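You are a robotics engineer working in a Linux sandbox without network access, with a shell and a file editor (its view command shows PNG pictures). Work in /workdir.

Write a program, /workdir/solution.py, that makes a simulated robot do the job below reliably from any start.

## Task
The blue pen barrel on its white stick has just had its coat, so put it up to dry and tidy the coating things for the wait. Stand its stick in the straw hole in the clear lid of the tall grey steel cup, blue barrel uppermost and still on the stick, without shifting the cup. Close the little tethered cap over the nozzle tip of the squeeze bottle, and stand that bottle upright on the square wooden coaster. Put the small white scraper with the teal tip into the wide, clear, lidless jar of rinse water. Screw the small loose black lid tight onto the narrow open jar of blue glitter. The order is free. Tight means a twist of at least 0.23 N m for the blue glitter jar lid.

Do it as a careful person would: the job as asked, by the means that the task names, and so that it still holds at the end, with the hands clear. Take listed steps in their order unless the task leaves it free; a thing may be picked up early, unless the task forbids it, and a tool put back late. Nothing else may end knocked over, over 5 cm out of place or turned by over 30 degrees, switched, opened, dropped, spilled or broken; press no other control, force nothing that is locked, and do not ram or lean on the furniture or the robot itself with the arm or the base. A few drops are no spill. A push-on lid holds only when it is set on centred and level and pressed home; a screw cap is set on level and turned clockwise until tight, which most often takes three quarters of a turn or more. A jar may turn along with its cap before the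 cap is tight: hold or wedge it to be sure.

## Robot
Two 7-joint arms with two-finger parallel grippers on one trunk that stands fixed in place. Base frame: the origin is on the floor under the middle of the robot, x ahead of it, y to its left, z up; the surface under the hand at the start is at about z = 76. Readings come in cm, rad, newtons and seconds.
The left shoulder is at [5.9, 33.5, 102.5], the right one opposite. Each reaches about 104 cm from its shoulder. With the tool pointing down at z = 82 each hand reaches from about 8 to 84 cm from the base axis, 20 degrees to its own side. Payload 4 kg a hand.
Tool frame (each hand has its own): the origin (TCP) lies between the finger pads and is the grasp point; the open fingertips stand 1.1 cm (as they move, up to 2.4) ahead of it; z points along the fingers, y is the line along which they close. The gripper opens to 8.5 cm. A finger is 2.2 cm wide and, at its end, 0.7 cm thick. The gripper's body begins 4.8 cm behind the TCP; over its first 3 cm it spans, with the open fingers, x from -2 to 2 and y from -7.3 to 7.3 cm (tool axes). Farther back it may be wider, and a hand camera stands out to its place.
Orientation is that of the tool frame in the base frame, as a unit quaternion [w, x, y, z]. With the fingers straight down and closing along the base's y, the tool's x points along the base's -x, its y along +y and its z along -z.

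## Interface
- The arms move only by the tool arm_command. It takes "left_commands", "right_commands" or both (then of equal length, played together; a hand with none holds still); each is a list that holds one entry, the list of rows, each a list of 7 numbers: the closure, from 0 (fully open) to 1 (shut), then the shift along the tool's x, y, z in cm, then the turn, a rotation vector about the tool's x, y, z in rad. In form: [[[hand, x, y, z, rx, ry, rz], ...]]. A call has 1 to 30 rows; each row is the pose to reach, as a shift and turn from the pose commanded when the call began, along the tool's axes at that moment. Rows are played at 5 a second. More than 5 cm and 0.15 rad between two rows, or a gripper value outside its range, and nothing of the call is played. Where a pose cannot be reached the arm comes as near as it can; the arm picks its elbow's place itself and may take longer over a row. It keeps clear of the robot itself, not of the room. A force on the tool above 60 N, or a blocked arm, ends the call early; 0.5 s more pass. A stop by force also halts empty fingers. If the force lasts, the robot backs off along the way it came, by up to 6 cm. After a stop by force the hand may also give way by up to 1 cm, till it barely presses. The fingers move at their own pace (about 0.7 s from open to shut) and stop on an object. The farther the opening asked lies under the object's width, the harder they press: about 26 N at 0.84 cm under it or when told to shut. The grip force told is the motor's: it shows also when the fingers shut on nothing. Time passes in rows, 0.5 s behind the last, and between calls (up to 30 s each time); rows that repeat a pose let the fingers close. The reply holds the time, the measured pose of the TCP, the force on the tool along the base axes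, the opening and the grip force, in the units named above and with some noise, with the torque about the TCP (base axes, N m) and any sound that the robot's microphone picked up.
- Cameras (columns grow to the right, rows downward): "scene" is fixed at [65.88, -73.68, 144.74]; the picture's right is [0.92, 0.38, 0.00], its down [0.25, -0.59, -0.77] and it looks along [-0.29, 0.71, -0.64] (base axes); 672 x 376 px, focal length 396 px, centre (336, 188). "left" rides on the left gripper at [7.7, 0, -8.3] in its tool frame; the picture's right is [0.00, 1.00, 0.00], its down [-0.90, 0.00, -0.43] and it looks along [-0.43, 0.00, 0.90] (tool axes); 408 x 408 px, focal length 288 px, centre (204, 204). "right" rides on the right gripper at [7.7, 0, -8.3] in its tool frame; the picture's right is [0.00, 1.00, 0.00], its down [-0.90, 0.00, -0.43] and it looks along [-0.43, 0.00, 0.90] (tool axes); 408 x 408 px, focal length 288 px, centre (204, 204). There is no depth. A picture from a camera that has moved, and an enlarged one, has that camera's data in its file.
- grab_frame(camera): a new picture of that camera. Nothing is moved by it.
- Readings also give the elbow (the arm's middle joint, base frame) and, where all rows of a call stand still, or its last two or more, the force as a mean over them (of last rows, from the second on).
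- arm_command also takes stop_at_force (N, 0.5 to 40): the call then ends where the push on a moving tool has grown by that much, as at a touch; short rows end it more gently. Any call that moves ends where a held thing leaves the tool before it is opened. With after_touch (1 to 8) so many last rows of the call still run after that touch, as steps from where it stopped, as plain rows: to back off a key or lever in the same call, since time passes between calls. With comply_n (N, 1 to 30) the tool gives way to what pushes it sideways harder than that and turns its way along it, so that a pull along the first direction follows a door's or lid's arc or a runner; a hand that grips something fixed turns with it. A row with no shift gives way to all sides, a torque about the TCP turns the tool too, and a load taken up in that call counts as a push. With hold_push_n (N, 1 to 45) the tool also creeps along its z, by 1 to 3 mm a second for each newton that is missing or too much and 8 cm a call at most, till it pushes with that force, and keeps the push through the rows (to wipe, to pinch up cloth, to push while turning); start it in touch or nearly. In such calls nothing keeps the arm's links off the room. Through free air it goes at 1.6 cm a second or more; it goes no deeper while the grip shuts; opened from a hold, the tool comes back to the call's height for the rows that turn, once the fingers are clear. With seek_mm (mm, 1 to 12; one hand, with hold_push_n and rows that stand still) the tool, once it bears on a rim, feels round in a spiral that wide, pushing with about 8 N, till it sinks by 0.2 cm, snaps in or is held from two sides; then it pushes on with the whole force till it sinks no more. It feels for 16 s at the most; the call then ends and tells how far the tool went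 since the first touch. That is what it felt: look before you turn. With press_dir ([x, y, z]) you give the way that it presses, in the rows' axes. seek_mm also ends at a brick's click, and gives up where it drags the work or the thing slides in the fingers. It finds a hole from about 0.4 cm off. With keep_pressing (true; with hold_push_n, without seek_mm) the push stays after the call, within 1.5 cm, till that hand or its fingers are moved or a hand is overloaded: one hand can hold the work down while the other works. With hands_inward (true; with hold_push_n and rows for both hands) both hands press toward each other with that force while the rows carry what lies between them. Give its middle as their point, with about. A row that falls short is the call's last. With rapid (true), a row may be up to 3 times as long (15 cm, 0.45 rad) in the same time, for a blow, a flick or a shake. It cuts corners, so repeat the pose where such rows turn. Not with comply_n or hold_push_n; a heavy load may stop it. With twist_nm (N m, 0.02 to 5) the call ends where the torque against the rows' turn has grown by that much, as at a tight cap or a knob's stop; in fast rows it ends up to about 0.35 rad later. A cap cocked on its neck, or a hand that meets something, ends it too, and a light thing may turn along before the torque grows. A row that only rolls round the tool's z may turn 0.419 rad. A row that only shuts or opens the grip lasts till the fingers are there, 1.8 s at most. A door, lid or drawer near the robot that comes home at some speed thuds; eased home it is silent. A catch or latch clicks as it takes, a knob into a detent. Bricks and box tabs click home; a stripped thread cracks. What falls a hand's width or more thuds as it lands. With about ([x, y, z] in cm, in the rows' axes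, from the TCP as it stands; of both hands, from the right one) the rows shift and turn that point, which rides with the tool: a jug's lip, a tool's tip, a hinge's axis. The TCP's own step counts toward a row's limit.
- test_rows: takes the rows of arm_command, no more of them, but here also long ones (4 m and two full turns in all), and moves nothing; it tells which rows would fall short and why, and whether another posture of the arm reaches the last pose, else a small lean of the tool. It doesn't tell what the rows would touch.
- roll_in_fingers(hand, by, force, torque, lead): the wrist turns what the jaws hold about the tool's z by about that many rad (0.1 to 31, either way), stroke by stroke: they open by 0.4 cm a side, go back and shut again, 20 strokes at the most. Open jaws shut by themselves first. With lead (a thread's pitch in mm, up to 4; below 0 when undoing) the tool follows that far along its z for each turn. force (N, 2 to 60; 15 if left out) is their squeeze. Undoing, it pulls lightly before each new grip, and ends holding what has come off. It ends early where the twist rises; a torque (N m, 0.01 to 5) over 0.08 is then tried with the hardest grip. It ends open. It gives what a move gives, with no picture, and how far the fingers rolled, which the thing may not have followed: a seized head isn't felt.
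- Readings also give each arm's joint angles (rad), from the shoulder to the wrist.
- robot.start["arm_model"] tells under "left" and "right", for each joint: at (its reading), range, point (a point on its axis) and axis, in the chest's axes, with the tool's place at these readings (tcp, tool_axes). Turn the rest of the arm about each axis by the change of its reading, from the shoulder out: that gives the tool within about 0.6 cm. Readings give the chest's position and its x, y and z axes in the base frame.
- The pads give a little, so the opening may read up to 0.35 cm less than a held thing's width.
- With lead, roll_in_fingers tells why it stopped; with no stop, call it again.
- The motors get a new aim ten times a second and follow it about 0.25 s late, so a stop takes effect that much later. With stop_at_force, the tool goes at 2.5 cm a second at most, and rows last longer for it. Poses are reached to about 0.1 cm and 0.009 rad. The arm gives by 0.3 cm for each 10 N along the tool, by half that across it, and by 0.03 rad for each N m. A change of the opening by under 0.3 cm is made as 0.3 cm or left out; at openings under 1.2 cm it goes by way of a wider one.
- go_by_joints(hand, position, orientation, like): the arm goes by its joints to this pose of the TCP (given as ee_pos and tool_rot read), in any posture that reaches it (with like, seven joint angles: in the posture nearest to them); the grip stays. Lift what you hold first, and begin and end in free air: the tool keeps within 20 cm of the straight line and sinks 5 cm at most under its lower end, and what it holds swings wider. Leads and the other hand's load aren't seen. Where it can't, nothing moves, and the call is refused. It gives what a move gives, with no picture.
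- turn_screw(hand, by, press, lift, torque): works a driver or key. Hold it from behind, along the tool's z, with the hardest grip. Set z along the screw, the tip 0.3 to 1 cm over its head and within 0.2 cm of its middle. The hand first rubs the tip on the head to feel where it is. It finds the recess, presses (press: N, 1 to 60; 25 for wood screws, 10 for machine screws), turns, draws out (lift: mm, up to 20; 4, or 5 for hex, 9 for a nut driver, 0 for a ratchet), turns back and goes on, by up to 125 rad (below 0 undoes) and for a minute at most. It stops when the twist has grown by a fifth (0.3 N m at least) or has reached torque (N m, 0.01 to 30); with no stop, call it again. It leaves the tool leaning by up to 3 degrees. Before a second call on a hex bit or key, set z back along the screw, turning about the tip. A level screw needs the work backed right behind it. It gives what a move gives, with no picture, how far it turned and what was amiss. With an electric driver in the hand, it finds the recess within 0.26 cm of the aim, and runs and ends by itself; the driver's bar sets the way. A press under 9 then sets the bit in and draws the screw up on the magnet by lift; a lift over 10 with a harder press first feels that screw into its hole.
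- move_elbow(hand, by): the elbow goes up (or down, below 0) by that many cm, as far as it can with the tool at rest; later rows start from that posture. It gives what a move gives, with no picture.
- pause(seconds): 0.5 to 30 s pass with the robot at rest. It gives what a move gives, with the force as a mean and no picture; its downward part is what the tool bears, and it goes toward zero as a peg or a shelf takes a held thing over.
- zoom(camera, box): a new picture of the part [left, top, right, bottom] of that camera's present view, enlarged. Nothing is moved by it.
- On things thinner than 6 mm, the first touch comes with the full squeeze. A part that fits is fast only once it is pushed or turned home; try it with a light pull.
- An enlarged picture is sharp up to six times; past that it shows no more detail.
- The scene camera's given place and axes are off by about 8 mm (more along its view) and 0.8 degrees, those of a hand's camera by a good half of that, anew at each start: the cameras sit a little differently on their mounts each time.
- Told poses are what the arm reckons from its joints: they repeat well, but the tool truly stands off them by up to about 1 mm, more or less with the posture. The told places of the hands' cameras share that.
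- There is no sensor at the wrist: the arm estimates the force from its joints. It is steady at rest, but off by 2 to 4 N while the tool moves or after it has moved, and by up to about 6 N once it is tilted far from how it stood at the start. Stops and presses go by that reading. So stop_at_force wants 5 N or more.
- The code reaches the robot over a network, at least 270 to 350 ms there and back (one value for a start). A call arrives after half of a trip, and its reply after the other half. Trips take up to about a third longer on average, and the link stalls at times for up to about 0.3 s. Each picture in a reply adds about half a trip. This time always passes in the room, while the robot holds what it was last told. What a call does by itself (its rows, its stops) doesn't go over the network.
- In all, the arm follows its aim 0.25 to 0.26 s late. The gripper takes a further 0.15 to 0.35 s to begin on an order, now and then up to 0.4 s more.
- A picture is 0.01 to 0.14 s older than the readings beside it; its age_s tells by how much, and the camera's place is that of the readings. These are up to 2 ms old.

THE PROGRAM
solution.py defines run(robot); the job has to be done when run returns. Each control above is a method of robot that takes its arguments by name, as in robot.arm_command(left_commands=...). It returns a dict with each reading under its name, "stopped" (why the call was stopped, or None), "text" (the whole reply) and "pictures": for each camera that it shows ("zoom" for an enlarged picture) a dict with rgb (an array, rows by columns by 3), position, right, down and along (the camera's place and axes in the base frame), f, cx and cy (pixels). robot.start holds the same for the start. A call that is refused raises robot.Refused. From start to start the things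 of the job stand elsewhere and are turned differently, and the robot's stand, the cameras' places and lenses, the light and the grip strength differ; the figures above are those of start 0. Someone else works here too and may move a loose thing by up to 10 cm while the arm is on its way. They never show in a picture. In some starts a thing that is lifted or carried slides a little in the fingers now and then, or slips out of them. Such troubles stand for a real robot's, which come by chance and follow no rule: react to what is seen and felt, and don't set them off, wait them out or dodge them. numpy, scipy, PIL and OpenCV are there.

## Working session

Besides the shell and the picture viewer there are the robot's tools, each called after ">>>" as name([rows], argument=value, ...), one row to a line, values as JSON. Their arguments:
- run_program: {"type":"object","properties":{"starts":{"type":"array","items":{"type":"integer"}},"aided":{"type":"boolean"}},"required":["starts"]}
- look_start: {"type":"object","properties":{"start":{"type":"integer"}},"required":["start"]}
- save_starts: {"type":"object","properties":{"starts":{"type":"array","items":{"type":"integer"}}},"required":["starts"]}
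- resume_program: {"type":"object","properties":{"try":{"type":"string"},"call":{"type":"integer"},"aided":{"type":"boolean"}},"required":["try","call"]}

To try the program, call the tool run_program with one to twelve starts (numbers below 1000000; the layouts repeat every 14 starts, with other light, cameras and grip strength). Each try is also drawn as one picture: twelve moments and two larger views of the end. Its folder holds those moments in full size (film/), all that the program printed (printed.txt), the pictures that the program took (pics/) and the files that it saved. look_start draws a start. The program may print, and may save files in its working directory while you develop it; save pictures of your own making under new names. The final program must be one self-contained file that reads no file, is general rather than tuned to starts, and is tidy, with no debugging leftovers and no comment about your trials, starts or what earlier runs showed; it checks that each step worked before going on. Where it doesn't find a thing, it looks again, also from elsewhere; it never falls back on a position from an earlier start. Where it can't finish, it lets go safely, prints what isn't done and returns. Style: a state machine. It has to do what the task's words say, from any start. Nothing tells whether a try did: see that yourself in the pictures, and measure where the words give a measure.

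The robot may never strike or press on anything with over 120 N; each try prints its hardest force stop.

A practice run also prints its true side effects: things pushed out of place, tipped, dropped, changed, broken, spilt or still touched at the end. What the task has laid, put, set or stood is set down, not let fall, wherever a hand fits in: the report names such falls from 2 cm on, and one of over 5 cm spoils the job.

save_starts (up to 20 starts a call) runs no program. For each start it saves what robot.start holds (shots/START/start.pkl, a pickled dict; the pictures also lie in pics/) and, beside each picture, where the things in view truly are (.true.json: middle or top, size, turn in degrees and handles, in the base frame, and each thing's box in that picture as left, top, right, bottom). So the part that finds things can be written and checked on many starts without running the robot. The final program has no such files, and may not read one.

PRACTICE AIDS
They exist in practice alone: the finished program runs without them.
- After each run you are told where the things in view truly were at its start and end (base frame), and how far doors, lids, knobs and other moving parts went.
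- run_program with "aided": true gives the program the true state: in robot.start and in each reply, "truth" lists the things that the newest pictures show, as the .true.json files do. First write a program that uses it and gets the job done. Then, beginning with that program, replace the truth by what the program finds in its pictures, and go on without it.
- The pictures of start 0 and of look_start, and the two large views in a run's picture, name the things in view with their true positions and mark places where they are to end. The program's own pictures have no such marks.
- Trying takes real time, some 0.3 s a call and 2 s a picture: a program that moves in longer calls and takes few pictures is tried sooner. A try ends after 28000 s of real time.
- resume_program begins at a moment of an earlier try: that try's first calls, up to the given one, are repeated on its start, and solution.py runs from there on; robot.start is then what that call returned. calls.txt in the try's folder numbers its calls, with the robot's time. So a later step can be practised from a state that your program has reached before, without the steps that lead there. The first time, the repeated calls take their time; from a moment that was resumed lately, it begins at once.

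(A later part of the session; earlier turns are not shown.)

>>> run_program(starts=[78,79,80,81,82,83,84,85,86,87,88,89])

```text
start 78: the program ran to its end; ended at 650 s after 261 calls; force stops 0; side effects: none; picture: runs/035_start78/film.png
truly, at the start (base frame, cm): bottle tip cap middle [54.9, -9.8, 94.4], turned to 72.0 degrees (shut 0.0, open 100.0); squeeze bottle middle [57.6, -9.6, 84.2], turned 17.0 degrees; wooden coaster middle [60.8, 2.5, 76.5], turned 178.0 degrees; silicone scraper middle [25.2, 12.4, 76.5], turned -26.0 degrees; rinse water jar middle [33.5, 46.5, 80.5], turned -54.0 degrees; blue glitter jar middle [35.5, 0.4, 79.7], turned 104.0 degrees; pen stick middle [55.0, -28.2, 76.7], turned 127.0 degrees; clear cup lid middle [43.0, -9.6, 93.2], turned -90.0 degrees; crumpled paper scrap middle [39.9, -11.0, 89.0], turned -7.0 degrees; crumpled paper scrap middle [40.2, -8.9, 89.0], turned -51.0 degrees; crumpled paper scrap middle [41.8, -13.0, 88.6], turned -119.0 degrees; crumpled paper scrap middle [41.8, -7.4, 89.1], turned 116.0 degrees; crumpled paper scrap middle [44.3, -12.9, 88.7], turned -26.0 degrees; crumpled paper scrap middle [44.3, -7.1, 88.7], turned -142.0 degrees; crumpled paper scrap middle [45.2, -12.3, 87.2], turned 175.0 degrees; crumpled paper scrap middle [45.3, -7.7, 87.3], turned 159.0 degrees
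truly, at the end (base frame, cm): bottle tip cap middle [60.4, 2.4, 96.2], turned to -0.0 degrees (shut 0.0, open 100.0); squeeze bottle middle [60.7, 2.4, 85.0], turned 18.0 degrees; wooden coaster middle [60.8, 2.5, 76.5], turned 178.0 degrees; silicone scraper middle [33.9, 45.9, 81.3], turned -59.0 degrees; rinse water jar middle [33.8, 46.0, 80.5], turned -55.0 degrees; blue glitter jar middle [35.5, 0.4, 79.7], turned 102.0 degrees; pen stick middle [43.1, -10.1, 93.3], turned -151.0 degrees; tumbler middle [57.0, -56.9, 85.8], turned -83.0 degrees; left turner arm middle [55.2, -42.1, 85.8], turned to 0.0 degrees (shut 0.0, open 360.0); top-coated pen barrel middle [43.1, -10.1, 106.3], turned -151.0 degrees; right turner arm middle [64.9, -55.9, 85.8], turned to -0.0 degrees (shut 0.0, open 360.0)
truly, parts that move: bottle tip cap turns from 0 (shut) to 100 (open) degrees: 72 at the start, -0 to 72 on the way, -0 at the end; left turner arm turns from 0 (shut) to 360 (open) degrees: 0 at the start, 0 to 0 on the way, 0 at the end; right turner arm turns from 0 (shut) to 360 (open) degrees: -0 at the start, -0 to -0 on the way, -0 at the end; scale tare button slides from 0 (shut) to 2 (open) mm: -0 at the start, -0 to -0 on the way, -0 at the end; phone holder turns from 0 (shut) to 80 (open) degrees: 0 at the start, 0 to 0 on the way, 0 at the end; stand pole slides from 0 (shut) to 130 (open) mm: 0.1 at the start, 0.1 to 0.1 on the way, 0.1 at the end; phone holder jaw slides from 0 (shut) to 28 (open) mm: -0 at the start, -0 to -0 on the way, -0 at the end; stand twist clutch turns from 0 (shut) to 90 (open) degrees: 0 at the start, 0 to 0 on the way, 0 at the end
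Done: put the scraper into the jar of rinse water
Done: screw the black lid tight onto the glitter jar
Done: close the tip cap of the squeeze bottle
Done: stand the squeeze bottle on the coaster
Done: stand the pen's stick in the straw hole of the cup

start 79: the program ran to its end; ended at 707 s after 294 calls; force stops 0; side effects: none; picture: runs/035_start79/film.png
truly, at the start (base frame, cm): bottle tip cap middle [61.5, -7.7, 94.4], turned to 72.0 degrees (shut 0.0, open 100.0); squeeze bottle middle [60.0, -10.0, 84.2], turned -109.0 degrees; wooden coaster middle [60.5, 9.4, 76.5], turned -145.0 degrees; silicone scraper middle [33.6, 16.9, 76.5], turned -153.0 degrees; rinse water jar middle [34.6, 44.7, 80.5], turned 60.0 degrees; blue glitter jar middle [32.9, -3.8, 79.7], turned 65.0 degrees; pen stick middle [55.0, -28.2, 76.7], turned 127.0 degrees; drying cup straw hole top [43.0, -10.0, 83.9], turned -90.0 degrees; clear cup lid middle [43.0, -9.6, 93.2], turned -90.0 degrees; crumpled paper scrap middle [44.3, -12.9, 88.7], turned -26.0 degrees; crumpled paper scrap middle [39.9, -11.0, 89.0], turned -7.0 degrees; crumpled paper scrap middle [41.8, -13.0, 88.6], turned -119.0 degrees; crumpled paper scrap middle [40.2, -8.9, 89.0], turned -51.0 degrees; crumpled paper scrap middle [41.8, -7.4, 89.1], turned 116.0 degrees; crumpled paper scrap middle [44.3, -7.1, 88.7], turned -142.0 degrees; crumpled paper scrap middle [40.5, -12.0, 87.6], turned -124.0 degrees
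truly, at the end (base frame, cm): bottle tip cap middle [60.2, 10.4, 96.2], turned to -0.0 degrees (shut 0.0, open 100.0); squeeze bottle middle [60.2, 10.1, 85.0], turned -71.0 degrees; wooden coaster middle [60.5, 9.4, 76.5], turned -145.0 degrees; silicone scraper middle [34.6, 45.0, 81.2], turned -20.0 degrees; rinse water jar middle [34.6, 44.7, 80.5], turned 60.0 degrees; blue glitter jar middle [32.9, -3.1, 79.7], turned 62.0 degrees; pen stick middle [42.9, -10.3, 93.3], turned -150.0 degrees; tumbler middle [57.0, -56.9, 85.8], turned -83.0 degrees; left turner arm middle [55.2, -42.1, 85.8], turned to 0.0 degrees (shut 0.0, open 360.0); top-coated pen barrel middle [42.6, -10.6, 106.3], turned -150.0 degrees; right turner arm middle [64.9, -55.9, 85.8], turned to -0.0 degrees (shut 0.0, open 360.0)
truly, parts that move: bottle tip cap turns from 0 (shut) to 100 (open) degrees: 72 at the start, 0 to 72 on the way, -0 at the end; left turner arm turns from 0 (shut) to 360 (open) degrees: 0 at the start, 0 to 0 on the way, 0 at the end; right turner arm turns from 0 (shut) to 360 (open) degrees: -0 at the start, -0 to -0 on the way, -0 at the end; stand pole slides from 0 (shut) to 130 (open) mm: 0.1 at the start, 0.1 to 0.1 on the way, 0.1 at the end; phone holder turns from 0 (shut) to 80 (open) degrees: 0 at the start, 0 to 0 on the way, 0 at the end; heat gun button slides from 0 (shut) to 2 (open) mm: -0 at the start, -0 to -0 on the way, -0 at the end; stand twist clutch turns from 0 (shut) to 90 (open) degrees: 0 at the start, 0 to 0 on the way, 0 at the end; phone holder jaw slides from 0 (shut) to 28 (open) mm: -0 at the start, -0 to -0 on the way, -0 at the end
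Done: put the scraper into the jar of rinse water
Done: screw the black lid tight onto the glitter jar
Done: close the tip cap of the squeeze bottle
Done: stand the squeeze bottle on the coaster
Done: stand the pen's stick in the straw hole of the cup

start 80: the program ran to its end; ended at 586 s after 243 calls; force stops 0; side effects: none; picture: runs/035_start80/film.png
truly, at the start (base frame, cm): bottle tip cap middle [73.3, -2.9, 94.4], turned to 72.0 degrees (shut 0.0, open 100.0); squeeze bottle middle [71.8, -5.2, 84.2], turned -109.0 degrees; wooden coaster middle [65.2, 5.3, 76.5], turned 88.0 degrees; silicone scraper middle [37.6, 6.9, 76.5], turned -91.0 degrees; rinse water jar middle [29.4, 29.1, 80.5], turned -179.0 degrees; blue glitter jar middle [24.9, -5.7, 79.7], turned 41.0 degrees; pen stick middle [55.0, -33.2, 76.7], turned 127.0 degrees; clear cup lid middle [43.0, -14.6, 93.2], turned -90.0 degrees; crumpled paper scrap middle [39.9, -16.0, 89.0], turned -7.0 degrees; crumpled paper scrap middle [41.8, -18.0, 88.6], turned -119.0 degrees; crumpled paper scrap middle [44.3, -17.9, 88.7], turned -26.0 degrees; crumpled paper scrap middle [40.2, -13.9, 89.0], turned -51.0 degrees; crumpled paper scrap middle [41.8, -12.4, 89.1], turned 116.0 degrees; crumpled paper scrap middle [44.3, -12.1, 88.7], turned -142.0 degrees; crumpled paper scrap middle [40.5, -17.0, 87.6], turned -124.0 degrees; crumpled paper scrap middle [43.1, -18.2, 87.3], turned 100.0 degrees
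truly, at the end (base frame, cm): bottle tip cap middle [65.6, 5.4, 96.2], turned to -0.0 degrees (shut 0.0, open 100.0); squeeze bottle middle [65.4, 5.1, 85.0], turned -109.0 degrees; wooden coaster middle [65.2, 5.3, 76.5], turned 88.0 degrees; silicone scraper middle [29.5, 29.2, 81.3], turned -58.0 degrees; rinse water jar middle [29.4, 29.1, 80.5], turned -179.0 degrees; blue glitter jar middle [25.1, -5.6, 79.7], turned 40.0 degrees; pen stick middle [43.1, -15.3, 93.3], turned 180.0 degrees; left turner arm middle [55.2, -47.1, 85.8], turned to 0.0 degrees (shut 0.0, open 360.0); top-coated pen barrel middle [43.5, -15.9, 106.3], turned 180.0 degrees; tumbler middle [57.0, -61.9, 85.8], turned -83.0 degrees; crumpled paper scrap middle [41.8, -17.9, 88.6], turned -117.0 degrees; clear cup lid middle [43.0, -14.6, 93.2], turned -90.0 degrees; crumpled paper scrap middle [44.2, -18.0, 88.7], turned -24.0 degrees; crumpled paper scrap middle [39.9, -16.0, 89.1], turned -9.0 degrees; crumpled paper scrap middle [43.1, -18.2, 87.2], turned 105.0 degrees; crumpled paper scrap middle [45.2, -17.3, 87.3], turned 170.0 degrees
truly, parts that move: bottle tip cap turns from 0 (shut) to 100 (open) degrees: 72 at the start, -0 to 72 on the way, -0 at the end; left turner arm turns from 0 (shut) to 360 (open) degrees: 0 at the start, 0 to 0 on the way, 0 at the end; right turner arm turns from 0 (shut) to 360 (open) degrees: -0 at the start, -0 to -0 on the way, -0 at the end; stand pole slides from 0 (shut) to 130 (open) mm: 0.1 at the start, 0.1 to 0.1 on the way, 0.1 at the end; heat gun button slides from 0 (shut) to 2 (open) mm: -0 at the start, -0 to -0 on the way, -0 at the end; stand twist clutch turns from 0 (shut) to 90 (open) degrees: 0 at the start, 0 to 0 on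 the way, 0 at the end; phone holder turns from 0 (shut) to 80 (open) degrees: 0 at the start, 0 to 0 on the way, 0 at the end
Done: put the scraper into the jar of rinse water
Done: screw the black lid tight onto the glitter jar
Done: close the tip cap of the squeeze bottle
Done: stand the squeeze bottle on the coaster
Done: stand the pen's stick in the straw hole of the cup

start 81: the program ran to its end; ended at 738 s after 305 calls; force stops 0; side effects: none; picture: runs/035_start81/film.png
truly, at the start (base frame, cm): bottle tip cap middle [69.2, 1.7, 94.4], turned to 72.0 degrees (shut 0.0, open 100.0); squeeze bottle middle [71.9, 2.0, 84.2], turned 20.0 degrees; wooden coaster middle [60.0, 7.8, 76.5], turned -100.0 degrees; silicone scraper middle [28.0, 12.5, 76.5], turned -75.0 degrees; rinse water jar middle [35.8, 54.0, 80.5], turned -178.0 degrees; blue glitter jar middle [32.6, -0.1, 79.7], turned 4.0 degrees; pen stick middle [55.0, -23.2, 76.7], turned 127.0 degrees; drying cup straw hole top [43.0, -5.0, 83.9], turned -90.0 degrees; clear cup lid middle [43.0, -4.6, 93.2], turned -90.0 degrees; crumpled paper scrap middle [39.9, -6.0, 89.0], turned -7.0 degrees; crumpled paper scrap middle [40.2, -3.9, 89.0], turned -51.0 degrees; crumpled paper scrap middle [44.3, -7.9, 88.7], turned -26.0 degrees; crumpled paper scrap middle [41.8, -2.4, 89.1], turned 116.0 degrees; crumpled paper scrap middle [44.3, -2.1, 88.7], turned -142.0 degrees; crumpled paper scrap middle [45.2, -7.2, 87.2], turned 175.0 degrees; crumpled paper scrap middle [45.3, -2.7, 87.3], turned 159.0 degrees
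truly, at the end (base frame, cm): bottle tip cap middle [59.7, 8.0, 96.2], turned to -0.0 degrees (shut 0.0, open 100.0); squeeze bottle middle [60.1, 7.9, 85.0], turned 0.0 degrees; wooden coaster middle [60.0, 7.8, 76.5], turned -100.0 degrees; silicone scraper middle [36.3, 53.0, 81.2], turned 81.0 degrees; rinse water jar middle [35.7, 54.0, 80.5], turned -177.0 degrees; blue glitter jar middle [32.7, 0.4, 79.7], turned 2.0 degrees; pen stick middle [43.1, -5.3, 93.3], turned -160.0 degrees; tumbler middle [57.0, -51.9, 85.8], turned -83.0 degrees; left turner arm middle [55.2, -37.0, 85.8], turned to 0.0 degrees (shut 0.0, open 360.0); right turner arm middle [64.9, -50.9, 85.8], turned to -0.0 degrees (shut 0.0, open 360.0)
truly, parts that move: bottle tip cap turns from 0 (shut) to 100 (open) degrees: 72 at the start, -0 to 72 on the way, -0 at the end; left turner arm turns from 0 (shut) to 360 (open) degrees: 0 at the start, 0 to 0 on the way, 0 at the end; right turner arm turns from 0 (shut) to 360 (open) degrees: -0 at the start, -0 to -0 on the way, -0 at the end; stand pole slides from 0 (shut) to 130 (open) mm: 0.1 at the start, 0.1 to 0.1 on the way, 0.1 at the end; scale tare button slides from 0 (shut) to 2 (open) mm: -0 at the start, -0 to -0 on the way, -0 at the end; heat gun button slides from 0 (shut) to 2 (open) mm: -0 at the start, -0 to -0 on the way, -0 at the end; stand twist clutch turns from 0 (shut) to 90 (open) degrees: 0 at the start, 0 to 0 on the way, 0 at the end; phone holder turns from 0 (shut) to 80 (open) degrees: 0 at the start, 0 to 0 on the way, 0 at the end
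Done: put the scraper into the jar of rinse water
Done: screw the black lid tight onto the glitter jar
Done: close the tip cap of the squeeze bottle
Done: stand the squeeze bottle on the coaster
Done: stand the pen's stick in the straw hole of the cup

start 82: the program ran to its end; ended at 655 s after 276 calls; force stops 0; side effects: none; picture: runs/035_start82/film.png
truly, at the start (base frame, cm): bottle tip cap middle [73.4, 11.5, 94.4], turned to 72.0 degrees (shut 0.0, open 100.0); squeeze bottle middle [72.1, 13.9, 84.2], turned 132.0 degrees; wooden coaster middle [59.7, 4.3, 76.5], turned -159.0 degrees; silicone scraper middle [30.2, -2.8, 76.5], turned 168.0 degrees; rinse water jar middle [43.5, 6.2, 80.5], turned 159.0 degrees; blue glitter jar middle [33.2, 11.3, 79.7], turned 177.0 degrees; pen stick middle [55.0, -28.2, 76.7], turned 127.0 degrees; drying cup straw hole top [43.0, -10.0, 83.9], turned -90.0 degrees; clear cup lid middle [43.0, -9.6, 93.2], turned -90.0 degrees; crumpled paper scrap middle [40.2, -8.9, 89.0], turned -51.0 degrees; crumpled paper scrap middle [41.8, -12.9, 88.6], turned -119.0 degrees; crumpled paper scrap middle [41.8, -7.4, 89.1], turned 116.0 degrees; crumpled paper scrap middle [44.3, -12.9, 88.7], turned -26.0 degrees; crumpled paper scrap middle [44.3, -7.1, 88.7], turned -142.0 degrees; crumpled paper scrap middle [43.1, -13.2, 87.3], turned 100.0 degrees; crumpled paper scrap middle [42.8, -6.8, 87.6], turned 100.0 degrees
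truly, at the end (base frame, cm): bottle tip cap middle [59.7, 3.7, 96.2], turned to -0.0 degrees (shut 0.0, open 100.0); squeeze bottle middle [59.6, 4.1, 85.0], turned 131.0 degrees; wooden coaster middle [59.7, 4.3, 76.5], turned -159.0 degrees; silicone scraper middle [43.5, 6.1, 81.3], turned -144.0 degrees; rinse water jar middle [43.5, 6.2, 80.5], turned 159.0 degrees; blue glitter jar middle [33.2, 11.2, 79.7], turned 173.0 degrees; pen stick middle [43.2, -10.1, 93.3], turned -150.0 degrees; tumbler middle [57.0, -56.9, 85.8], turned -83.0 degrees; left turner arm middle [55.2, -42.0, 85.8], turned to 0.0 degrees (shut 0.0, open 360.0); top-coated pen barrel middle [43.2, -10.1, 106.3], turned -150.0 degrees; right turner arm middle [64.9, -55.9, 85.8], turned to -0.0 degrees (shut 0.0, open 360.0)
truly, parts that move: bottle tip cap turns from 0 (shut) to 100 (open) degrees: 72 at the start, -0 to 72 on the way, -0 at the end; left turner arm turns from 0 (shut) to 360 (open) degrees: 0 at the start, 0 to 0 on the way, 0 at the end; stand pole slides from 0 (shut) to 130 (open) mm: 0.1 at the start, 0.1 to 0.1 on the way, 0.1 at the end; phone holder turns from 0 (shut) to 80 (open) degrees: 0 at the start, 0 to 0 on the way, 0 at the end; stand twist clutch turns from 0 (shut) to 90 (open) degrees: 0 at the start, 0 to 0 on the way, 0 at the end; phone holder jaw slides from 0 (shut) to 28 (open) mm: -0 at the start, -0 to -0 on the way, -0 at the end; heat gun button slides from 0 (shut) to 2 (open) mm: -0 at the start, -0 to -0 on the way, -0 at the end; right turner arm turns from 0 (shut) to 360 (open) degrees: -0 at the start, -0 to -0 on the way, -0 at the end
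Done: put the scraper into the jar of rinse water
Done: screw the black lid tight onto the glitter jar
Done: close the tip cap of the squeeze bottle
Done: stand the squeeze bottle on the coaster
Done: stand the pen's stick in the straw hole of the cup

start 83: the program ran to its end; ended at 710 s after 303 calls; force stops 0; side effects: none; picture: runs/035_start83/film.png
truly, at the start (base frame, cm): bottle tip cap middle [79.3, 4.2, 94.4], turned to 72.0 degrees (shut 0.0, open 100.0); squeeze bottle middle [76.9, 5.5, 84.2], turned 166.0 degrees; wooden coaster middle [68.7, -6.4, 76.5], turned 15.0 degrees; silicone scraper middle [50.9, 1.3, 76.5], turned 34.0 degrees; rinse water jar middle [37.4, 25.1, 80.5], turned 92.0 degrees; blue glitter jar middle [36.8, -16.6, 79.7], turned 9.0 degrees; pen stick middle [60.0, -33.2, 76.7], turned 127.0 degrees; clear cup lid middle [48.0, -14.6, 93.2], turned -90.0 degrees; crumpled paper scrap middle [45.2, -13.9, 89.0], turned -51.0 degrees; crumpled paper scrap middle [49.3, -17.9, 88.7], turned -26.0 degrees; crumpled paper scrap middle [46.8, -12.4, 89.1], turned 116.0 degrees; crumpled paper scrap middle [49.3, -12.1, 88.7], turned -142.0 degrees; crumpled paper scrap middle [50.2, -17.3, 87.2], turned 175.0 degrees; crumpled paper scrap middle [47.8, -11.8, 87.6], turned 100.0 degrees; crumpled paper scrap middle [50.3, -12.7, 87.3], turned 159.0 degrees; crumpled paper scrap middle [51.0, -15.9, 86.2], turned 179.0 degrees
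truly, at the end (base frame, cm): bottle tip cap middle [69.1, -6.6, 96.2], turned to -0.0 degrees (shut 0.0, open 100.0); squeeze bottle middle [68.8, -6.3, 85.0], turned 148.0 degrees; wooden coaster middle [68.7, -6.4, 76.5], turned 16.0 degrees; silicone scraper middle [37.6, 25.0, 81.3], turned -103.0 degrees; rinse water jar middle [37.4, 25.1, 80.5], turned 92.0 degrees; blue glitter jar middle [36.7, -16.0, 79.7], turned 6.0 degrees; pen stick middle [48.2, -15.2, 93.3], turned -161.0 degrees; top-coated pen barrel middle [48.6, -15.6, 106.3], turned -161.0 degrees; left turner arm middle [60.2, -47.1, 85.8], turned to 0.0 degrees (shut 0.0, open 360.0); tumbler middle [62.0, -61.9, 85.8], turned -83.0 degrees; crumpled paper scrap middle [46.9, -18.0, 88.5], turned -116.0 degrees; clear cup lid middle [48.0, -14.6, 93.2], turned -90.0 degrees; crumpled paper scrap middle [49.3, -18.0, 88.5], turned -26.0 degrees; crumpled paper scrap middle [48.1, -18.2, 87.1], turned 106.0 degrees; blue glitter jar lid middle [36.7, -16.0, 83.1], turned -26.0 degrees
truly, parts that move: bottle tip cap turns from 0 (shut) to 100 (open) degrees: 72 at the start, -0 to 72 on the way, -0 at the end; left turner arm turns from 0 (shut) to 360 (open) degrees: 0 at the start, 0 to 0 on the way, 0 at the end; heat gun button slides from 0 (shut) to 2 (open) mm: -0 at the start, -0 to -0 on the way, -0 at the end; stand pole slides from 0 (shut) to 130 (open) mm: 0.1 at the start, 0.1 to 0.1 on the way, 0.1 at the end; stand twist clutch turns from 0 (shut) to 90 (open) degrees: 0 at the start, 0 to 0 on the way, 0 at the end; phone holder turns from 0 (shut) to 80 (open) degrees: 0 at the start, 0 to 0 on the way, 0 at the end; phone holder jaw slides from 0 (shut) to 28 (open) mm: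 -0 at the start, -0 to -0 on the way, -0 at the end
Done: put the scraper into the jar of rinse water
Done: screw the black lid tight onto the glitter jar
Done: close the tip cap of the squeeze bottle
Done: stand the squeeze bottle on the coaster
Done: stand the pen's stick in the straw hole of the cup

start 84: the program ran to its end; ended at 646 s after 255 calls; force stops 0; side effects: none; picture: runs/035_start84/film.png
truly, at the start (base frame, cm): bottle tip cap middle [60.4, -3.1, 94.4], turned to 72.0 degrees (shut 0.0, open 100.0); squeeze bottle middle [59.0, -5.4, 84.2], turned -107.0 degrees; wooden coaster middle [70.9, 13.1, 76.5], turned 70.0 degrees; silicone scraper middle [24.2, -12.6, 76.5], turned 53.0 degrees; rinse water jar middle [29.5, 31.0, 80.5], turned -160.0 degrees; blue glitter jar middle [37.7, 14.6, 79.7], turned 123.0 degrees; pen stick middle [55.0, -28.2, 76.7], turned 127.0 degrees; drying cup straw hole top [43.0, -10.0, 83.9], turned -90.0 degrees; clear cup lid middle [43.0, -9.6, 93.2], turned -90.0 degrees; crumpled paper scrap middle [41.8, -12.9, 88.6], turned -119.0 degrees; crumpled paper scrap middle [44.3, -12.9, 88.7], turned -26.0 degrees; crumpled paper scrap middle [39.9, -11.0, 89.0], turned -7.0 degrees; crumpled paper scrap middle [40.2, -8.9, 89.0], turned -51.0 degrees; crumpled paper scrap middle [45.2, -12.2, 87.2], turned 175.0 degrees; crumpled paper scrap middle [41.8, -7.4, 89.1], turned 116.0 degrees; crumpled paper scrap middle [44.3, -7.1, 88.7], turned -142.0 degrees
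truly, at the end (base frame, cm): bottle tip cap middle [71.3, 13.4, 96.2], turned to -0.0 degrees (shut 0.0, open 100.0); squeeze bottle middle [71.1, 13.0, 85.0], turned -107.0 degrees; wooden coaster middle [70.9, 13.1, 76.5], turned 70.0 degrees; silicone scraper middle [29.8, 31.0, 81.3], turned -84.0 degrees; rinse water jar middle [29.5, 31.0, 80.5], turned -160.0 degrees; blue glitter jar middle [37.7, 14.6, 79.7], turned 122.0 degrees; pen stick middle [43.2, -10.1, 93.3], turned -151.0 degrees; tumbler middle [57.0, -56.9, 85.8], turned -83.0 degrees; left turner arm middle [55.2, -42.0, 85.8], turned to 0.0 degrees (shut 0.0, open 360.0); top-coated pen barrel middle [43.3, -10.2, 106.3], turned -151.0 degrees; right turner arm middle [64.9, -55.9, 85.8], turned to -0.0 degrees (shut 0.0, open 360.0)
truly, parts that move: bottle tip cap turns from 0 (shut) to 100 (open) degrees: 72 at the start, 0 to 72 on the way, -0 at the end; left turner arm turns from 0 (shut) to 360 (open) degrees: 0 at the start, 0 to 0 on the way, 0 at the end; right turner arm turns from 0 (shut) to 360 (open) degrees: -0 at the start, -0 to -0 on the way, -0 at the end; stand pole slides from 0 (shut) to 130 (open) mm: 0.1 at the start, 0.1 to 0.1 on the way, 0.1 at the end; stand twist clutch turns from 0 (shut) to 90 (open) degrees: 0 at the start, 0 to 0 on the way, 0 at the end; heat gun button slides from 0 (shut) to 2 (open) mm: -0 at the start, -0 to -0 on the way, -0 at the end; phone holder turns from 0 (shut) to 80 (open) degrees: 0 at the start, 0 to 0 on the way, 0 at the end; phone holder jaw slides from 0 (shut) to 28 (open) mm: -0 at the start, -0 to -0 on the way, -0 at the end
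Done: put the scraper into the jar of rinse water
Done: screw the black lid tight onto the glitter jar
Done: close the tip cap of the squeeze bottle
Done: stand the squeeze bottle on the coaster
Done: stand the pen's stick in the straw hole of the cup

start 85: the program ran to its end; ended at 700 s after 288 calls; force stops 0; side effects: none; picture: runs/035_start85/film.png
truly, at the start (base frame, cm): bottle tip cap middle [60.6, -9.3, 94.4], turned to 72.0 degrees (shut 0.0, open 100.0); squeeze bottle middle [58.4, -7.7, 84.2], turned 158.0 degrees; wooden coaster middle [60.3, 11.5, 76.5], turned -13.0 degrees; silicone scraper middle [27.7, 15.1, 76.5], turned -177.0 degrees; rinse water jar middle [32.9, 29.1, 80.5], turned 158.0 degrees; blue glitter jar middle [41.8, 31.4, 79.7], turned -148.0 degrees; pen stick middle [55.0, -28.2, 76.7], turned 127.0 degrees; drying cup straw hole top [43.0, -10.0, 83.9], turned -90.0 degrees; clear cup lid middle [43.0, -9.6, 93.2], turned -90.0 degrees; crumpled paper scrap middle [44.3, -12.9, 88.7], turned -26.0 degrees; crumpled paper scrap middle [41.8, -13.0, 88.6], turned -119.0 degrees; crumpled paper scrap middle [39.9, -11.0, 89.0], turned -7.0 degrees; crumpled paper scrap middle [40.2, -8.9, 89.0], turned -51.0 degrees; crumpled paper scrap middle [41.8, -7.4, 89.1], turned 116.0 degrees; crumpled paper scrap middle [43.1, -13.2, 87.3], turned 100.0 degrees; crumpled paper scrap middle [40.5, -12.0, 87.6], turned -124.0 degrees
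truly, at the end (base frame, cm): bottle tip cap middle [60.6, 11.7, 96.2], turned to -0.0 degrees (shut 0.0, open 100.0); squeeze bottle middle [60.2, 11.7, 85.0], turned -167.0 degrees; wooden coaster middle [60.3, 11.4, 76.5], turned -13.0 degrees; silicone scraper middle [33.1, 29.3, 81.3], turned -53.0 degrees; rinse water jar middle [32.9, 29.1, 80.5], turned 158.0 degrees; blue glitter jar middle [41.6, 30.9, 79.7], turned -149.0 degrees; pen stick middle [43.2, -10.1, 93.3], turned -150.0 degrees; blue glitter jar lid middle [41.6, 30.9, 83.1], turned 12.0 degrees; tumbler middle [57.0, -56.9, 85.8], turned -83.0 degrees; left turner arm middle [55.2, -42.1, 85.8], turned to 0.0 degrees (shut 0.0, open 360.0); top-coated pen barrel middle [43.2, -10.3, 106.3], turned -150.0 degrees; right turner arm middle [64.9, -55.9, 85.8], turned to -0.0 degrees (shut 0.0, open 360.0)
truly, parts that move: bottle tip cap turns from 0 (shut) to 100 (open) degrees: 72 at the start, 0 to 72 on the way, -0 at the end; left turner arm turns from 0 (shut) to 360 (open) degrees: 0 at the start, 0 to 0 on the way, 0 at the end; right turner arm turns from 0 (shut) to 360 (open) degrees: -0 at the start, -0 to -0 on the way, -0 at the end; scale tare button slides from 0 (shut) to 2 (open) mm: -0 at the start, -0 to -0 on the way, -0 at the end; phone holder turns from 0 (shut) to 80 (open) degrees: 0 at the start, 0 to 0 on the way, 0 at the end; heat gun button slides from 0 (shut) to 2 (open) mm: -0 at the start, -0 to -0 on the way, -0 at the end
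Done: put the scraper into the jar of rinse water
Done: screw the black lid tight onto the glitter jar
Done: close the tip cap of the squeeze bottle
Done: stand the squeeze bottle on the coaster
Done: stand the pen's stick in the straw hole of the cup

start 86: the program ran to its end; ended at 629 s after 257 calls; force stops 0; side effects: none; picture: runs/035_start86/film.png
truly, at the start (base frame, cm): bottle tip cap middle [63.8, -0.1, 94.4], turned to 72.0 degrees (shut 0.0, open 100.0); squeeze bottle middle [65.3, -2.4, 84.2], turned -43.0 degrees; wooden coaster middle [69.4, 16.0, 76.5], turned 76.0 degrees; silicone scraper middle [34.5, -8.3, 76.5], turned 80.0 degrees; rinse water jar middle [29.3, 41.1, 80.5], turned 136.0 degrees; blue glitter jar middle [46.1, 10.9, 79.7], turned 143.0 degrees; pen stick middle [60.0, -23.2, 76.7], turned 127.0 degrees; clear cup lid middle [48.0, -4.6, 93.2], turned -90.0 degrees; crumpled paper scrap middle [45.2, -3.9, 89.0], turned -51.0 degrees; crumpled paper scrap middle [46.8, -8.0, 88.6], turned -119.0 degrees; crumpled paper scrap middle [46.8, -2.4, 89.1], turned 116.0 degrees; crumpled paper scrap middle [49.3, -7.9, 88.7], turned -26.0 degrees; crumpled paper scrap middle [49.3, -2.1, 88.7], turned -142.0 degrees; crumpled paper scrap middle [50.2, -7.3, 87.2], turned 175.0 degrees; crumpled paper scrap middle [50.3, -2.7, 87.3], turned 159.0 degrees; crumpled paper scrap middle [51.0, -5.9, 86.2], turned 179.0 degrees
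truly, at the end (base frame, cm): bottle tip cap middle [68.9, 16.4, 96.2], turned to -0.0 degrees (shut 0.0, open 100.0); squeeze bottle middle [69.2, 16.3, 85.0], turned -4.0 degrees; wooden coaster middle [69.4, 16.0, 76.5], turned 76.0 degrees; silicone scraper middle [29.3, 41.4, 81.3], turned -14.0 degrees; rinse water jar middle [29.3, 41.1, 80.5], turned 136.0 degrees; pen stick middle [48.0, -4.9, 93.3], turned -170.0 degrees; tumbler middle [62.0, -51.9, 85.8], turned -83.0 degrees; left turner arm middle [60.2, -37.1, 85.8], turned to 0.0 degrees (shut 0.0, open 360.0)
truly, parts that move: bottle tip cap turns from 0 (shut) to 100 (open) degrees: 72 at the start, 0 to 72 on the way, -0 at the end; left turner arm turns from 0 (shut) to 360 (open) degrees: 0 at the start, 0 to 0 on the way, 0 at the end; stand pole slides from 0 (shut) to 130 (open) mm: 0.1 at the start, 0.1 to 0.1 on the way, 0.1 at the end; stand twist clutch turns from 0 (shut) to 90 (open) degrees: 0 at the start, 0 to 0 on the way, 0 at the end; heat gun button slides from 0 (shut) to 2 (open) mm: -0 at the start, -0 to -0 on the way, -0 at the end; phone holder turns from 0 (shut) to 80 (open) degrees: 0 at the start, 0 to 0 on the way, 0 at the end
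Done: put the scraper into the jar of rinse water
Done: screw the black lid tight onto the glitter jar
Done: close the tip cap of the squeeze bottle
Done: stand the squeeze bottle on the coaster
Done: stand the pen's stick in the straw hole of the cup

start 87: the program ran to its end; ended at 699 s after 280 calls; force stops 0; side effects: none; picture: runs/035_start87/film.png
truly, at the start (base frame, cm): bottle tip cap middle [67.6, -11.7, 94.4], turned to 72.0 degrees (shut 0.0, open 100.0); squeeze bottle middle [69.8, -10.1, 84.2], turned 49.0 degrees; wooden coaster middle [66.1, 9.1, 76.5], turned 97.0 degrees; silicone scraper middle [31.3, 8.0, 76.5], turned 26.0 degrees; rinse water jar middle [22.7, 31.3, 80.5], turned 179.0 degrees; blue glitter jar middle [34.3, -9.8, 79.7], turned -91.0 degrees; pen stick middle [55.0, -28.2, 76.7], turned 127.0 degrees; drying cup straw hole top [43.0, -10.0, 83.9], turned -90.0 degrees; clear cup lid middle [43.0, -9.6, 93.2], turned -90.0 degrees; crumpled paper scrap middle [44.3, -12.9, 88.7], turned -26.0 degrees; crumpled paper scrap middle [39.9, -11.0, 89.0], turned -7.0 degrees; crumpled paper scrap middle [44.3, -7.1, 88.7], turned -142.0 degrees; crumpled paper scrap middle [41.8, -7.4, 89.1], turned 116.0 degrees; crumpled paper scrap middle [40.2, -8.9, 89.0], turned -51.0 degrees; crumpled paper scrap middle [42.8, -6.8, 87.6], turned 100.0 degrees; crumpled paper scrap middle [40.8, -7.7, 87.7], turned -168.0 degrees
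truly, at the end (base frame, cm): bottle tip cap middle [65.9, 8.8, 96.2], turned to -0.0 degrees (shut 0.0, open 100.0); squeeze bottle middle [66.2, 9.1, 85.0], turned 49.0 degrees; wooden coaster middle [66.1, 9.1, 76.5], turned 97.0 degrees; silicone scraper middle [22.8, 31.3, 81.3], turned -35.0 degrees; rinse water jar middle [22.7, 31.3, 80.5], turned 179.0 degrees; blue glitter jar middle [33.9, -7.7, 79.7], turned -95.0 degrees; pen stick middle [43.1, -10.0, 93.3], turned -150.0 degrees; tumbler middle [57.0, -56.9, 85.8], turned -83.0 degrees; left turner arm middle [55.2, -42.1, 85.8], turned to 0.0 degrees (shut 0.0, open 360.0); top-coated pen barrel middle [43.1, -10.0, 106.3], turned -150.0 degrees; right turner arm middle [64.9, -55.9, 85.8], turned to -0.0 degrees (shut 0.0, open 360.0)
truly, parts that move: bottle tip cap turns from 0 (shut) to 100 (open) degrees: 72 at the start, 0 to 72 on the way, -0 at the end; left turner arm turns from 0 (shut) to 360 (open) degrees: 0 at the start, 0 to 0 on the way, 0 at the end; right turner arm turns from 0 (shut) to 360 (open) degrees: -0 at the start, -0 to -0 on the way, -0 at the end; stand twist clutch turns from 0 (shut) to 90 (open) degrees: 0 at the start, 0 to 0 on the way, 0 at the end; stand pole slides from 0 (shut) to 130 (open) mm: 0.1 at the start, 0.1 to 0.1 on the way, 0.1 at the end; phone holder turns from 0 (shut) to 80 (open) degrees: 0 at the start, 0 to 0 on the way, 0 at the end; phone holder jaw slides from 0 (shut) to 28 (open) mm: -0 at the start, -0 to -0 on the way, -0 at the end; heat gun button slides from 0 (shut) to 2 (open) mm: -0 at the start, -0 to -0 on the way, -0 at the end
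Done: put the scraper into the jar of rinse water
Done: screw the black lid tight onto the glitter jar
Done: close the tip cap of the squeeze bottle
Done: stand the squeeze bottle on the coaster
Done: stand the pen's stick in the straw hole of the cup

start 88: the program ran to its end; ended at 642 s after 250 calls; force stops 0; side effects: none; picture: runs/035_start88/film.png
truly, at the start (base frame, cm): bottle tip cap middle [75.2, 15.5, 94.4], turned to 72.0 degrees (shut 0.0, open 100.0); squeeze bottle middle [74.0, 13.1, 84.2], turned -103.0 degrees; wooden coaster middle [61.5, -4.9, 76.5], turned 125.0 degrees; silicone scraper middle [44.7, 10.7, 76.5], turned 18.0 degrees; rinse water jar middle [41.5, 37.0, 80.5], turned 159.0 degrees; blue glitter jar middle [30.6, 0.9, 79.7], turned -167.0 degrees; pen stick middle [55.0, -28.2, 76.7], turned 127.0 degrees; drying cup straw hole top [43.0, -10.0, 83.9], turned -90.0 degrees; clear cup lid middle [43.0, -9.6, 93.2], turned -90.0 degrees; crumpled paper scrap middle [39.9, -11.0, 89.0], turned -7.0 degrees; crumpled paper scrap middle [40.2, -8.9, 89.0], turned -51.0 degrees; crumpled paper scrap middle [41.8, -7.4, 89.1], turned 116.0 degrees; crumpled paper scrap middle [41.8, -13.0, 88.6], turned -119.0 degrees; crumpled paper scrap middle [44.3, -12.9, 88.7], turned -26.0 degrees; crumpled paper scrap middle [44.3, -7.1, 88.7], turned -142.0 degrees; crumpled paper scrap middle [43.1, -13.2, 87.3], turned 100.0 degrees
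truly, at the end (base frame, cm): bottle tip cap middle [61.9, -4.3, 96.2], turned to -0.0 degrees (shut 0.0, open 100.0); squeeze bottle middle [61.6, -4.5, 85.0], turned -143.0 degrees; wooden coaster middle [61.5, -4.9, 76.5], turned 125.0 degrees; silicone scraper middle [41.7, 37.1, 81.3], turned -76.0 degrees; rinse water jar middle [41.5, 37.0, 80.5], turned 159.0 degrees; blue glitter jar middle [30.6, 0.9, 79.7], turned -168.0 degrees; pen stick middle [43.1, -10.0, 93.3], turned -151.0 degrees; tumbler middle [57.0, -56.9, 85.8], turned -83.0 degrees; left turner arm middle [55.2, -42.1, 85.8], turned to 0.0 degrees (shut 0.0, open 360.0); top-coated pen barrel middle [43.1, -10.0, 106.3], turned -151.0 degrees; right turner arm middle [64.9, -55.9, 85.8], turned to -0.0 degrees (shut 0.0, open 360.0)
truly, parts that move: bottle tip cap turns from 0 (shut) to 100 (open) degrees: 72 at the start, 0 to 72 on the way, -0 at the end; left turner arm turns from 0 (shut) to 360 (open) degrees: 0 at the start, 0 to 0 on the way, 0 at the end; right turner arm turns from 0 (shut) to 360 (open) degrees: -0 at the start, -0 to -0 on the way, -0 at the end; heat gun button slides from 0 (shut) to 2 (open) mm: -0 at the start, -0 to -0 on the way, -0 at the end; stand twist clutch turns from 0 (shut) to 90 (open) degrees: 0 at the start, 0 to 0 on the way, 0 at the end
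Done: put the scraper into the jar of rinse water
Done: screw the black lid tight onto the glitter jar
Done: close the tip cap of the squeeze bottle
Done: stand the squeeze bottle on the coaster
Done: stand the pen's stick in the straw hole of the cup

start 89: the program ran to its end; ended at 618 s after 246 calls; force stops 0; side effects: none; picture: runs/035_start89/film.png
truly, at the start (base frame, cm): bottle tip cap middle [65.1, -5.4, 94.4], turned to 72.0 degrees (shut 0.0, open 100.0); squeeze bottle middle [63.6, -7.7, 84.2], turned -110.0 degrees; wooden coaster middle [63.9, 12.1, 76.5], turned -21.0 degrees; silicone scraper middle [42.2, 10.3, 76.5], turned 78.0 degrees; rinse water jar middle [28.2, 42.2, 80.5], turned -27.0 degrees; blue glitter jar middle [30.2, -6.2, 79.7], turned -164.0 degrees; pen stick middle [55.0, -28.2, 76.7], turned 127.0 degrees; drying cup straw hole top [43.0, -10.0, 83.9], turned -90.0 degrees; clear cup lid middle [43.0, -9.6, 93.2], turned -90.0 degrees; crumpled paper scrap middle [44.3, -12.9, 88.7], turned -26.0 degrees; crumpled paper scrap middle [41.8, -13.0, 88.6], turned -119.0 degrees; crumpled paper scrap middle [39.9, -11.0, 89.0], turned -7.0 degrees; crumpled paper scrap middle [40.2, -8.9, 89.0], turned -51.0 degrees; crumpled paper scrap middle [41.8, -7.4, 89.1], turned 116.0 degrees; crumpled paper scrap middle [40.5, -12.0, 87.6], turned -124.0 degrees; crumpled paper scrap middle [43.1, -13.2, 87.3], turned 100.0 degrees
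truly, at the end (base frame, cm): bottle tip cap middle [63.9, 12.5, 96.2], turned to -0.0 degrees (shut 0.0, open 100.0); squeeze bottle middle [63.8, 12.1, 85.0], turned -89.0 degrees; wooden coaster middle [63.9, 12.1, 76.5], turned -21.0 degrees; silicone scraper middle [28.4, 42.6, 81.3], turned -45.0 degrees; rinse water jar middle [28.2, 42.2, 80.5], turned -27.0 degrees; blue glitter jar middle [30.2, -6.2, 79.7], turned -166.0 degrees; pen stick middle [42.7, -9.9, 93.3], turned -150.0 degrees; tumbler middle [57.0, -56.9, 85.8], turned -83.0 degrees; left turner arm middle [55.2, -42.1, 85.8], turned to 0.0 degrees (shut 0.0, open 360.0); top-coated pen barrel middle [42.3, -9.8, 106.3], turned -150.0 degrees; right turner arm middle [64.9, -55.9, 85.8], turned to -0.0 degrees (shut 0.0, open 360.0)
truly, parts that move: bottle tip cap turns from 0 (shut) to 100 (open) degrees: 72 at the start, 0 to 72 on the way, -0 at the end; left turner arm turns from 0 (shut) to 360 (open) degrees: 0 at the start, 0 to 0 on the way, 0 at the end; right turner arm turns from 0 (shut) to 360 (open) degrees: -0 at the start, -0 to -0 on the way, -0 at the end; stand pole slides from 0 (shut) to 130 (open) mm: 0.1 at the start, 0.1 to 0.1 on the way, 0.1 at the end; stand twist clutch turns from 0 (shut) to 90 (open) degrees: 0 at the start, 0 to 0 on the way, 0 at the end; heat gun button slides from 0 (shut) to 2 (open) mm: -0 at the start, -0 to -0 on the way, -0 at the end
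Done: put the scraper into the jar of rinse water
Done: screw the black lid tight onto the glitter jar
Done: close the tip cap of the squeeze bottle
Done: stand the squeeze bottle on the coaster
Done: stand the pen's stick in the straw hole of the cup
```

```bash
cd /workdir && cp solution.py keep/solution_v035.py && ls runs/035_start78 runs/035_start78/film && grep -n "twist" runs/035_start78/calls.txt | cut -c1-260 | tail -5; for n in $(seq 78 89); do f=runs/035_start$n/calls.txt; echo "$n strokes=$(grep -c twist_nm $f) thud=$(grep -ci thud $f) left=$(grep -ci 'left the tool' $f) crack=$(grep -ci crack $f) click=$(grep -ci click $f)"; done; sed -n 1,25p tools/raw.py
```

```text
runs/035_start78:
calls.txt
film
film.png
pics
printed.txt
solution.py

runs/035_start78/film:
00_0s.png
01_27s.png
02_73s.png
03_96s.png
04_133s.png
05_178s.png
06_225s.png
07_281s.png
08_351s.png
09_445s.png
10_552s.png
11_650s.png
78 strokes=0 thud=0 left=0 crack=0 click=0
79 strokes=0 thud=0 left=0 crack=0 click=0
80 strokes=0 thud=0 left=0 crack=0 click=0
81 strokes=0 thud=0 left=0 crack=0 click=0
82 strokes=0 thud=0 left=0 crack=0 click=0
83 strokes=0 thud=0 left=0 crack=0 click=0
84 strokes=0 thud=0 left=0 crack=0 click=0
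85 strokes=0 thud=0 left=0 crack=0 click=0
86 strokes=0 thud=0 left=0 crack=0 click=0
87 strokes=0 thud=0 left=0 crack=0 click=0
88 strokes=0 thud=0 left=0 crack=0 click=0
89 strokes=0 thud=0 left=0 crack=0 click=0
"""raw.py folder out cols size name..."""
import sys,cv2,json,numpy as np
cols=int(sys.argv[3]); sz=int(sys.argv[4]); ims=[]
for n in sys.argv[5:]:
    p=f'/workdir/runs/{sys.argv[1]}/pics/{n}'
    im=cv2.resize(cv2.imread(p+'.png'),(sz,sz),interpolation=cv2.INTER_AREA)
    cv2.putText(im,n,(4,14),0,.45,(0,255,255),1); ims.append(im)
    try: print(n, open(p+'.json').read().replace('\n','').replace(' ','')[:330])
    except Exception as e: print(n,e)
while len(ims)%cols: ims.append(0*ims[0])
cv2.imwrite('/workdir/view/'+sys.argv[2],np.vstack([np.hstack(ims[i:i+cols]) for i in range(0,len(ims),cols)]))
```

```bash
cd /workdir && head -3 runs/035_start78/calls.txt | cut -c1-200; sed -n 78,112p runs/035_start78/calls.txt | cut -c1-170; python - <<'E'
import cv2
print(cv2.imread('runs/035_start78/film.png').shape, cv2.imread('runs/035_start78/film/11_650s.png').shape)
E
ls runs/035_start78/pics | grep png | tr '\n' ' '
```

```text
1 2.9 s go_by_joints
2 6.8 s go_by_joints
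3 7.2 s grab_frame
78 210.0 s go_by_joints
79 213.6 s go_by_joints
80 216.2 s arm_command
81 221.8 s arm_command
82 223.9 s arm_command
83 225.0 s arm_command
84 227.3 s arm_command
85 230.6 s arm_command
86 232.5 s arm_command
87 235.3 s arm_command
88 237.7 s arm_command
89 241.4 s arm_command
90 243.3 s arm_command
91 245.4 s arm_command
92 247.9 s arm_command
93 251.6 s arm_command
94 253.7 s arm_command
95 256.5 s arm_command
96 258.6 s arm_command
97 262.2 s arm_command
98 264.1 s arm_command
99 267.0 s arm_command
100 269.3 s arm_command
101 271.6 s arm_command
102 273.6 s arm_command
103 275.1 s arm_command
104 277.4 s arm_command
105 279.1 s arm_command
106 281.1 s arm_command
107 282.4 s arm_command
108 284.8 s arm_command
109 286.2 s arm_command
110 288.8 s arm_command
111 290.9 s arm_command
112 293.6 s go_by_joints
(1000, 1280, 3) (400, 640, 3)
000_left.png 000_right.png 000_scene.png 004_left.png 008_left.png 010_left.png 013_left.png 017_right.png 022_right.png 025_right.png 027_right.png 031_left.png 040_right.png 043_right.png 055_zoom.png 056_right.png 060_left.png 066_zoom.png 075_left.png 077_left.png 085_right.png 087_right.png 093_left.png 096_left.png 150_zoom.png 154_right.png 160_zoom.png 164_zoom.png 169_zoom.png 173_right.png 179_right.png 183_zoom.png 187_zoom.png 192_zoom.png 194_right.png 196_right.png 202_left.png 205_left.png 209_left.png 211_left.png 213_left.png 215_left.png 217_left.png 219_left.png 221_left.png 223_left.png 225_left.png 228_left.png 230_left.png 232_left.png 234_left.png 236_left.png 238_left.png 240_left.png 244_zoom.png 245_left.png 248_right.png 252_right.png 258_left.png 260_zoom.png 263_zoom.png 267_zoom.png 272_right.png 276_right.png 278_right.png 288_zoom.png 291_zoom.png 295_left.png 300_zoom.png 
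```

View /workdir/runs/035_start86/film.png

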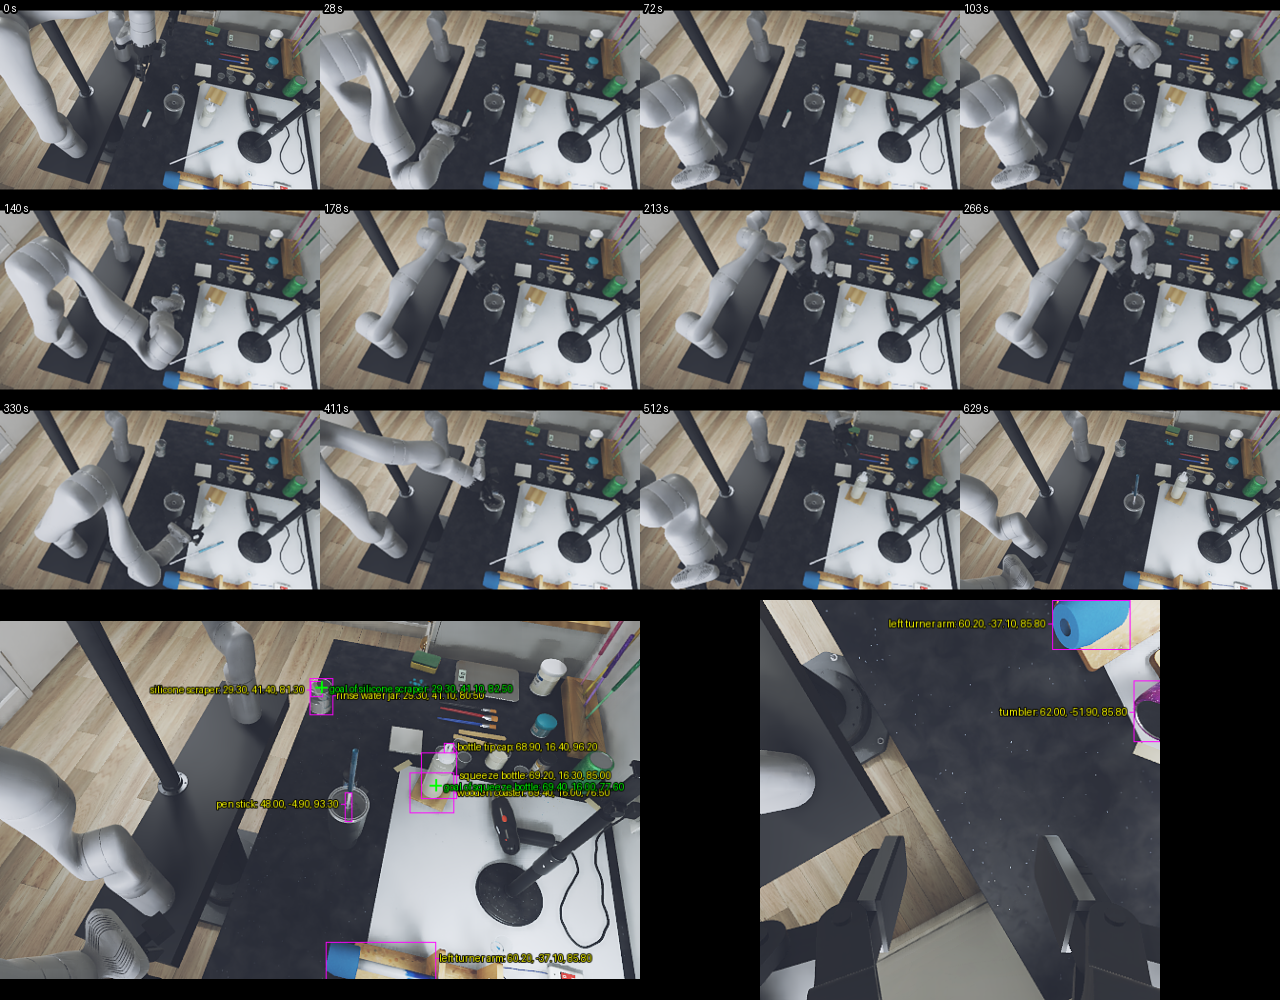

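```bash
cd /workdir && cat > tools/lids.py <<'E'
"""lids.py run out start...: the close-up after the tightening, and the last close-up of the pen."""
import sys,glob,os,cv2,numpy as np
lids,pens=[],[]
for n in sys.argv[3:]:
    fs=sorted(glob.glob(f'/workdir/runs/{sys.argv[1]}_start{n}/pics/*.png')); k=[int(os.path.basename(f).split('_')[0]) for f in fs]
    i=int(np.argmax(np.diff(k)))+1
    lid=next(f for f in fs[i:] if 'zoom' in f)
    for f,out in ((lid,lids),(fs[-1],pens)):
        im=cv2.resize(cv2.imread(f),(250,250),interpolation=cv2.INTER_AREA)
        if out is lids: im=(255*(im/255)**0.65).astype(np.uint8)
        cv2.putText(im,n,(4,16),0,.55,(0,255,255),1); out.append(im)
ims=lids+pens
while len(ims)%6: ims.append(0*ims[0])
cv2.imwrite('/workdir/view/'+sys.argv[2],np.vstack([np.hstack(ims[i:i+6]) for i in range(0,len(ims),6)]))
E
python tools/lids.py 035 lids035.png $(seq 78 89)
```

```text
(no output)
```

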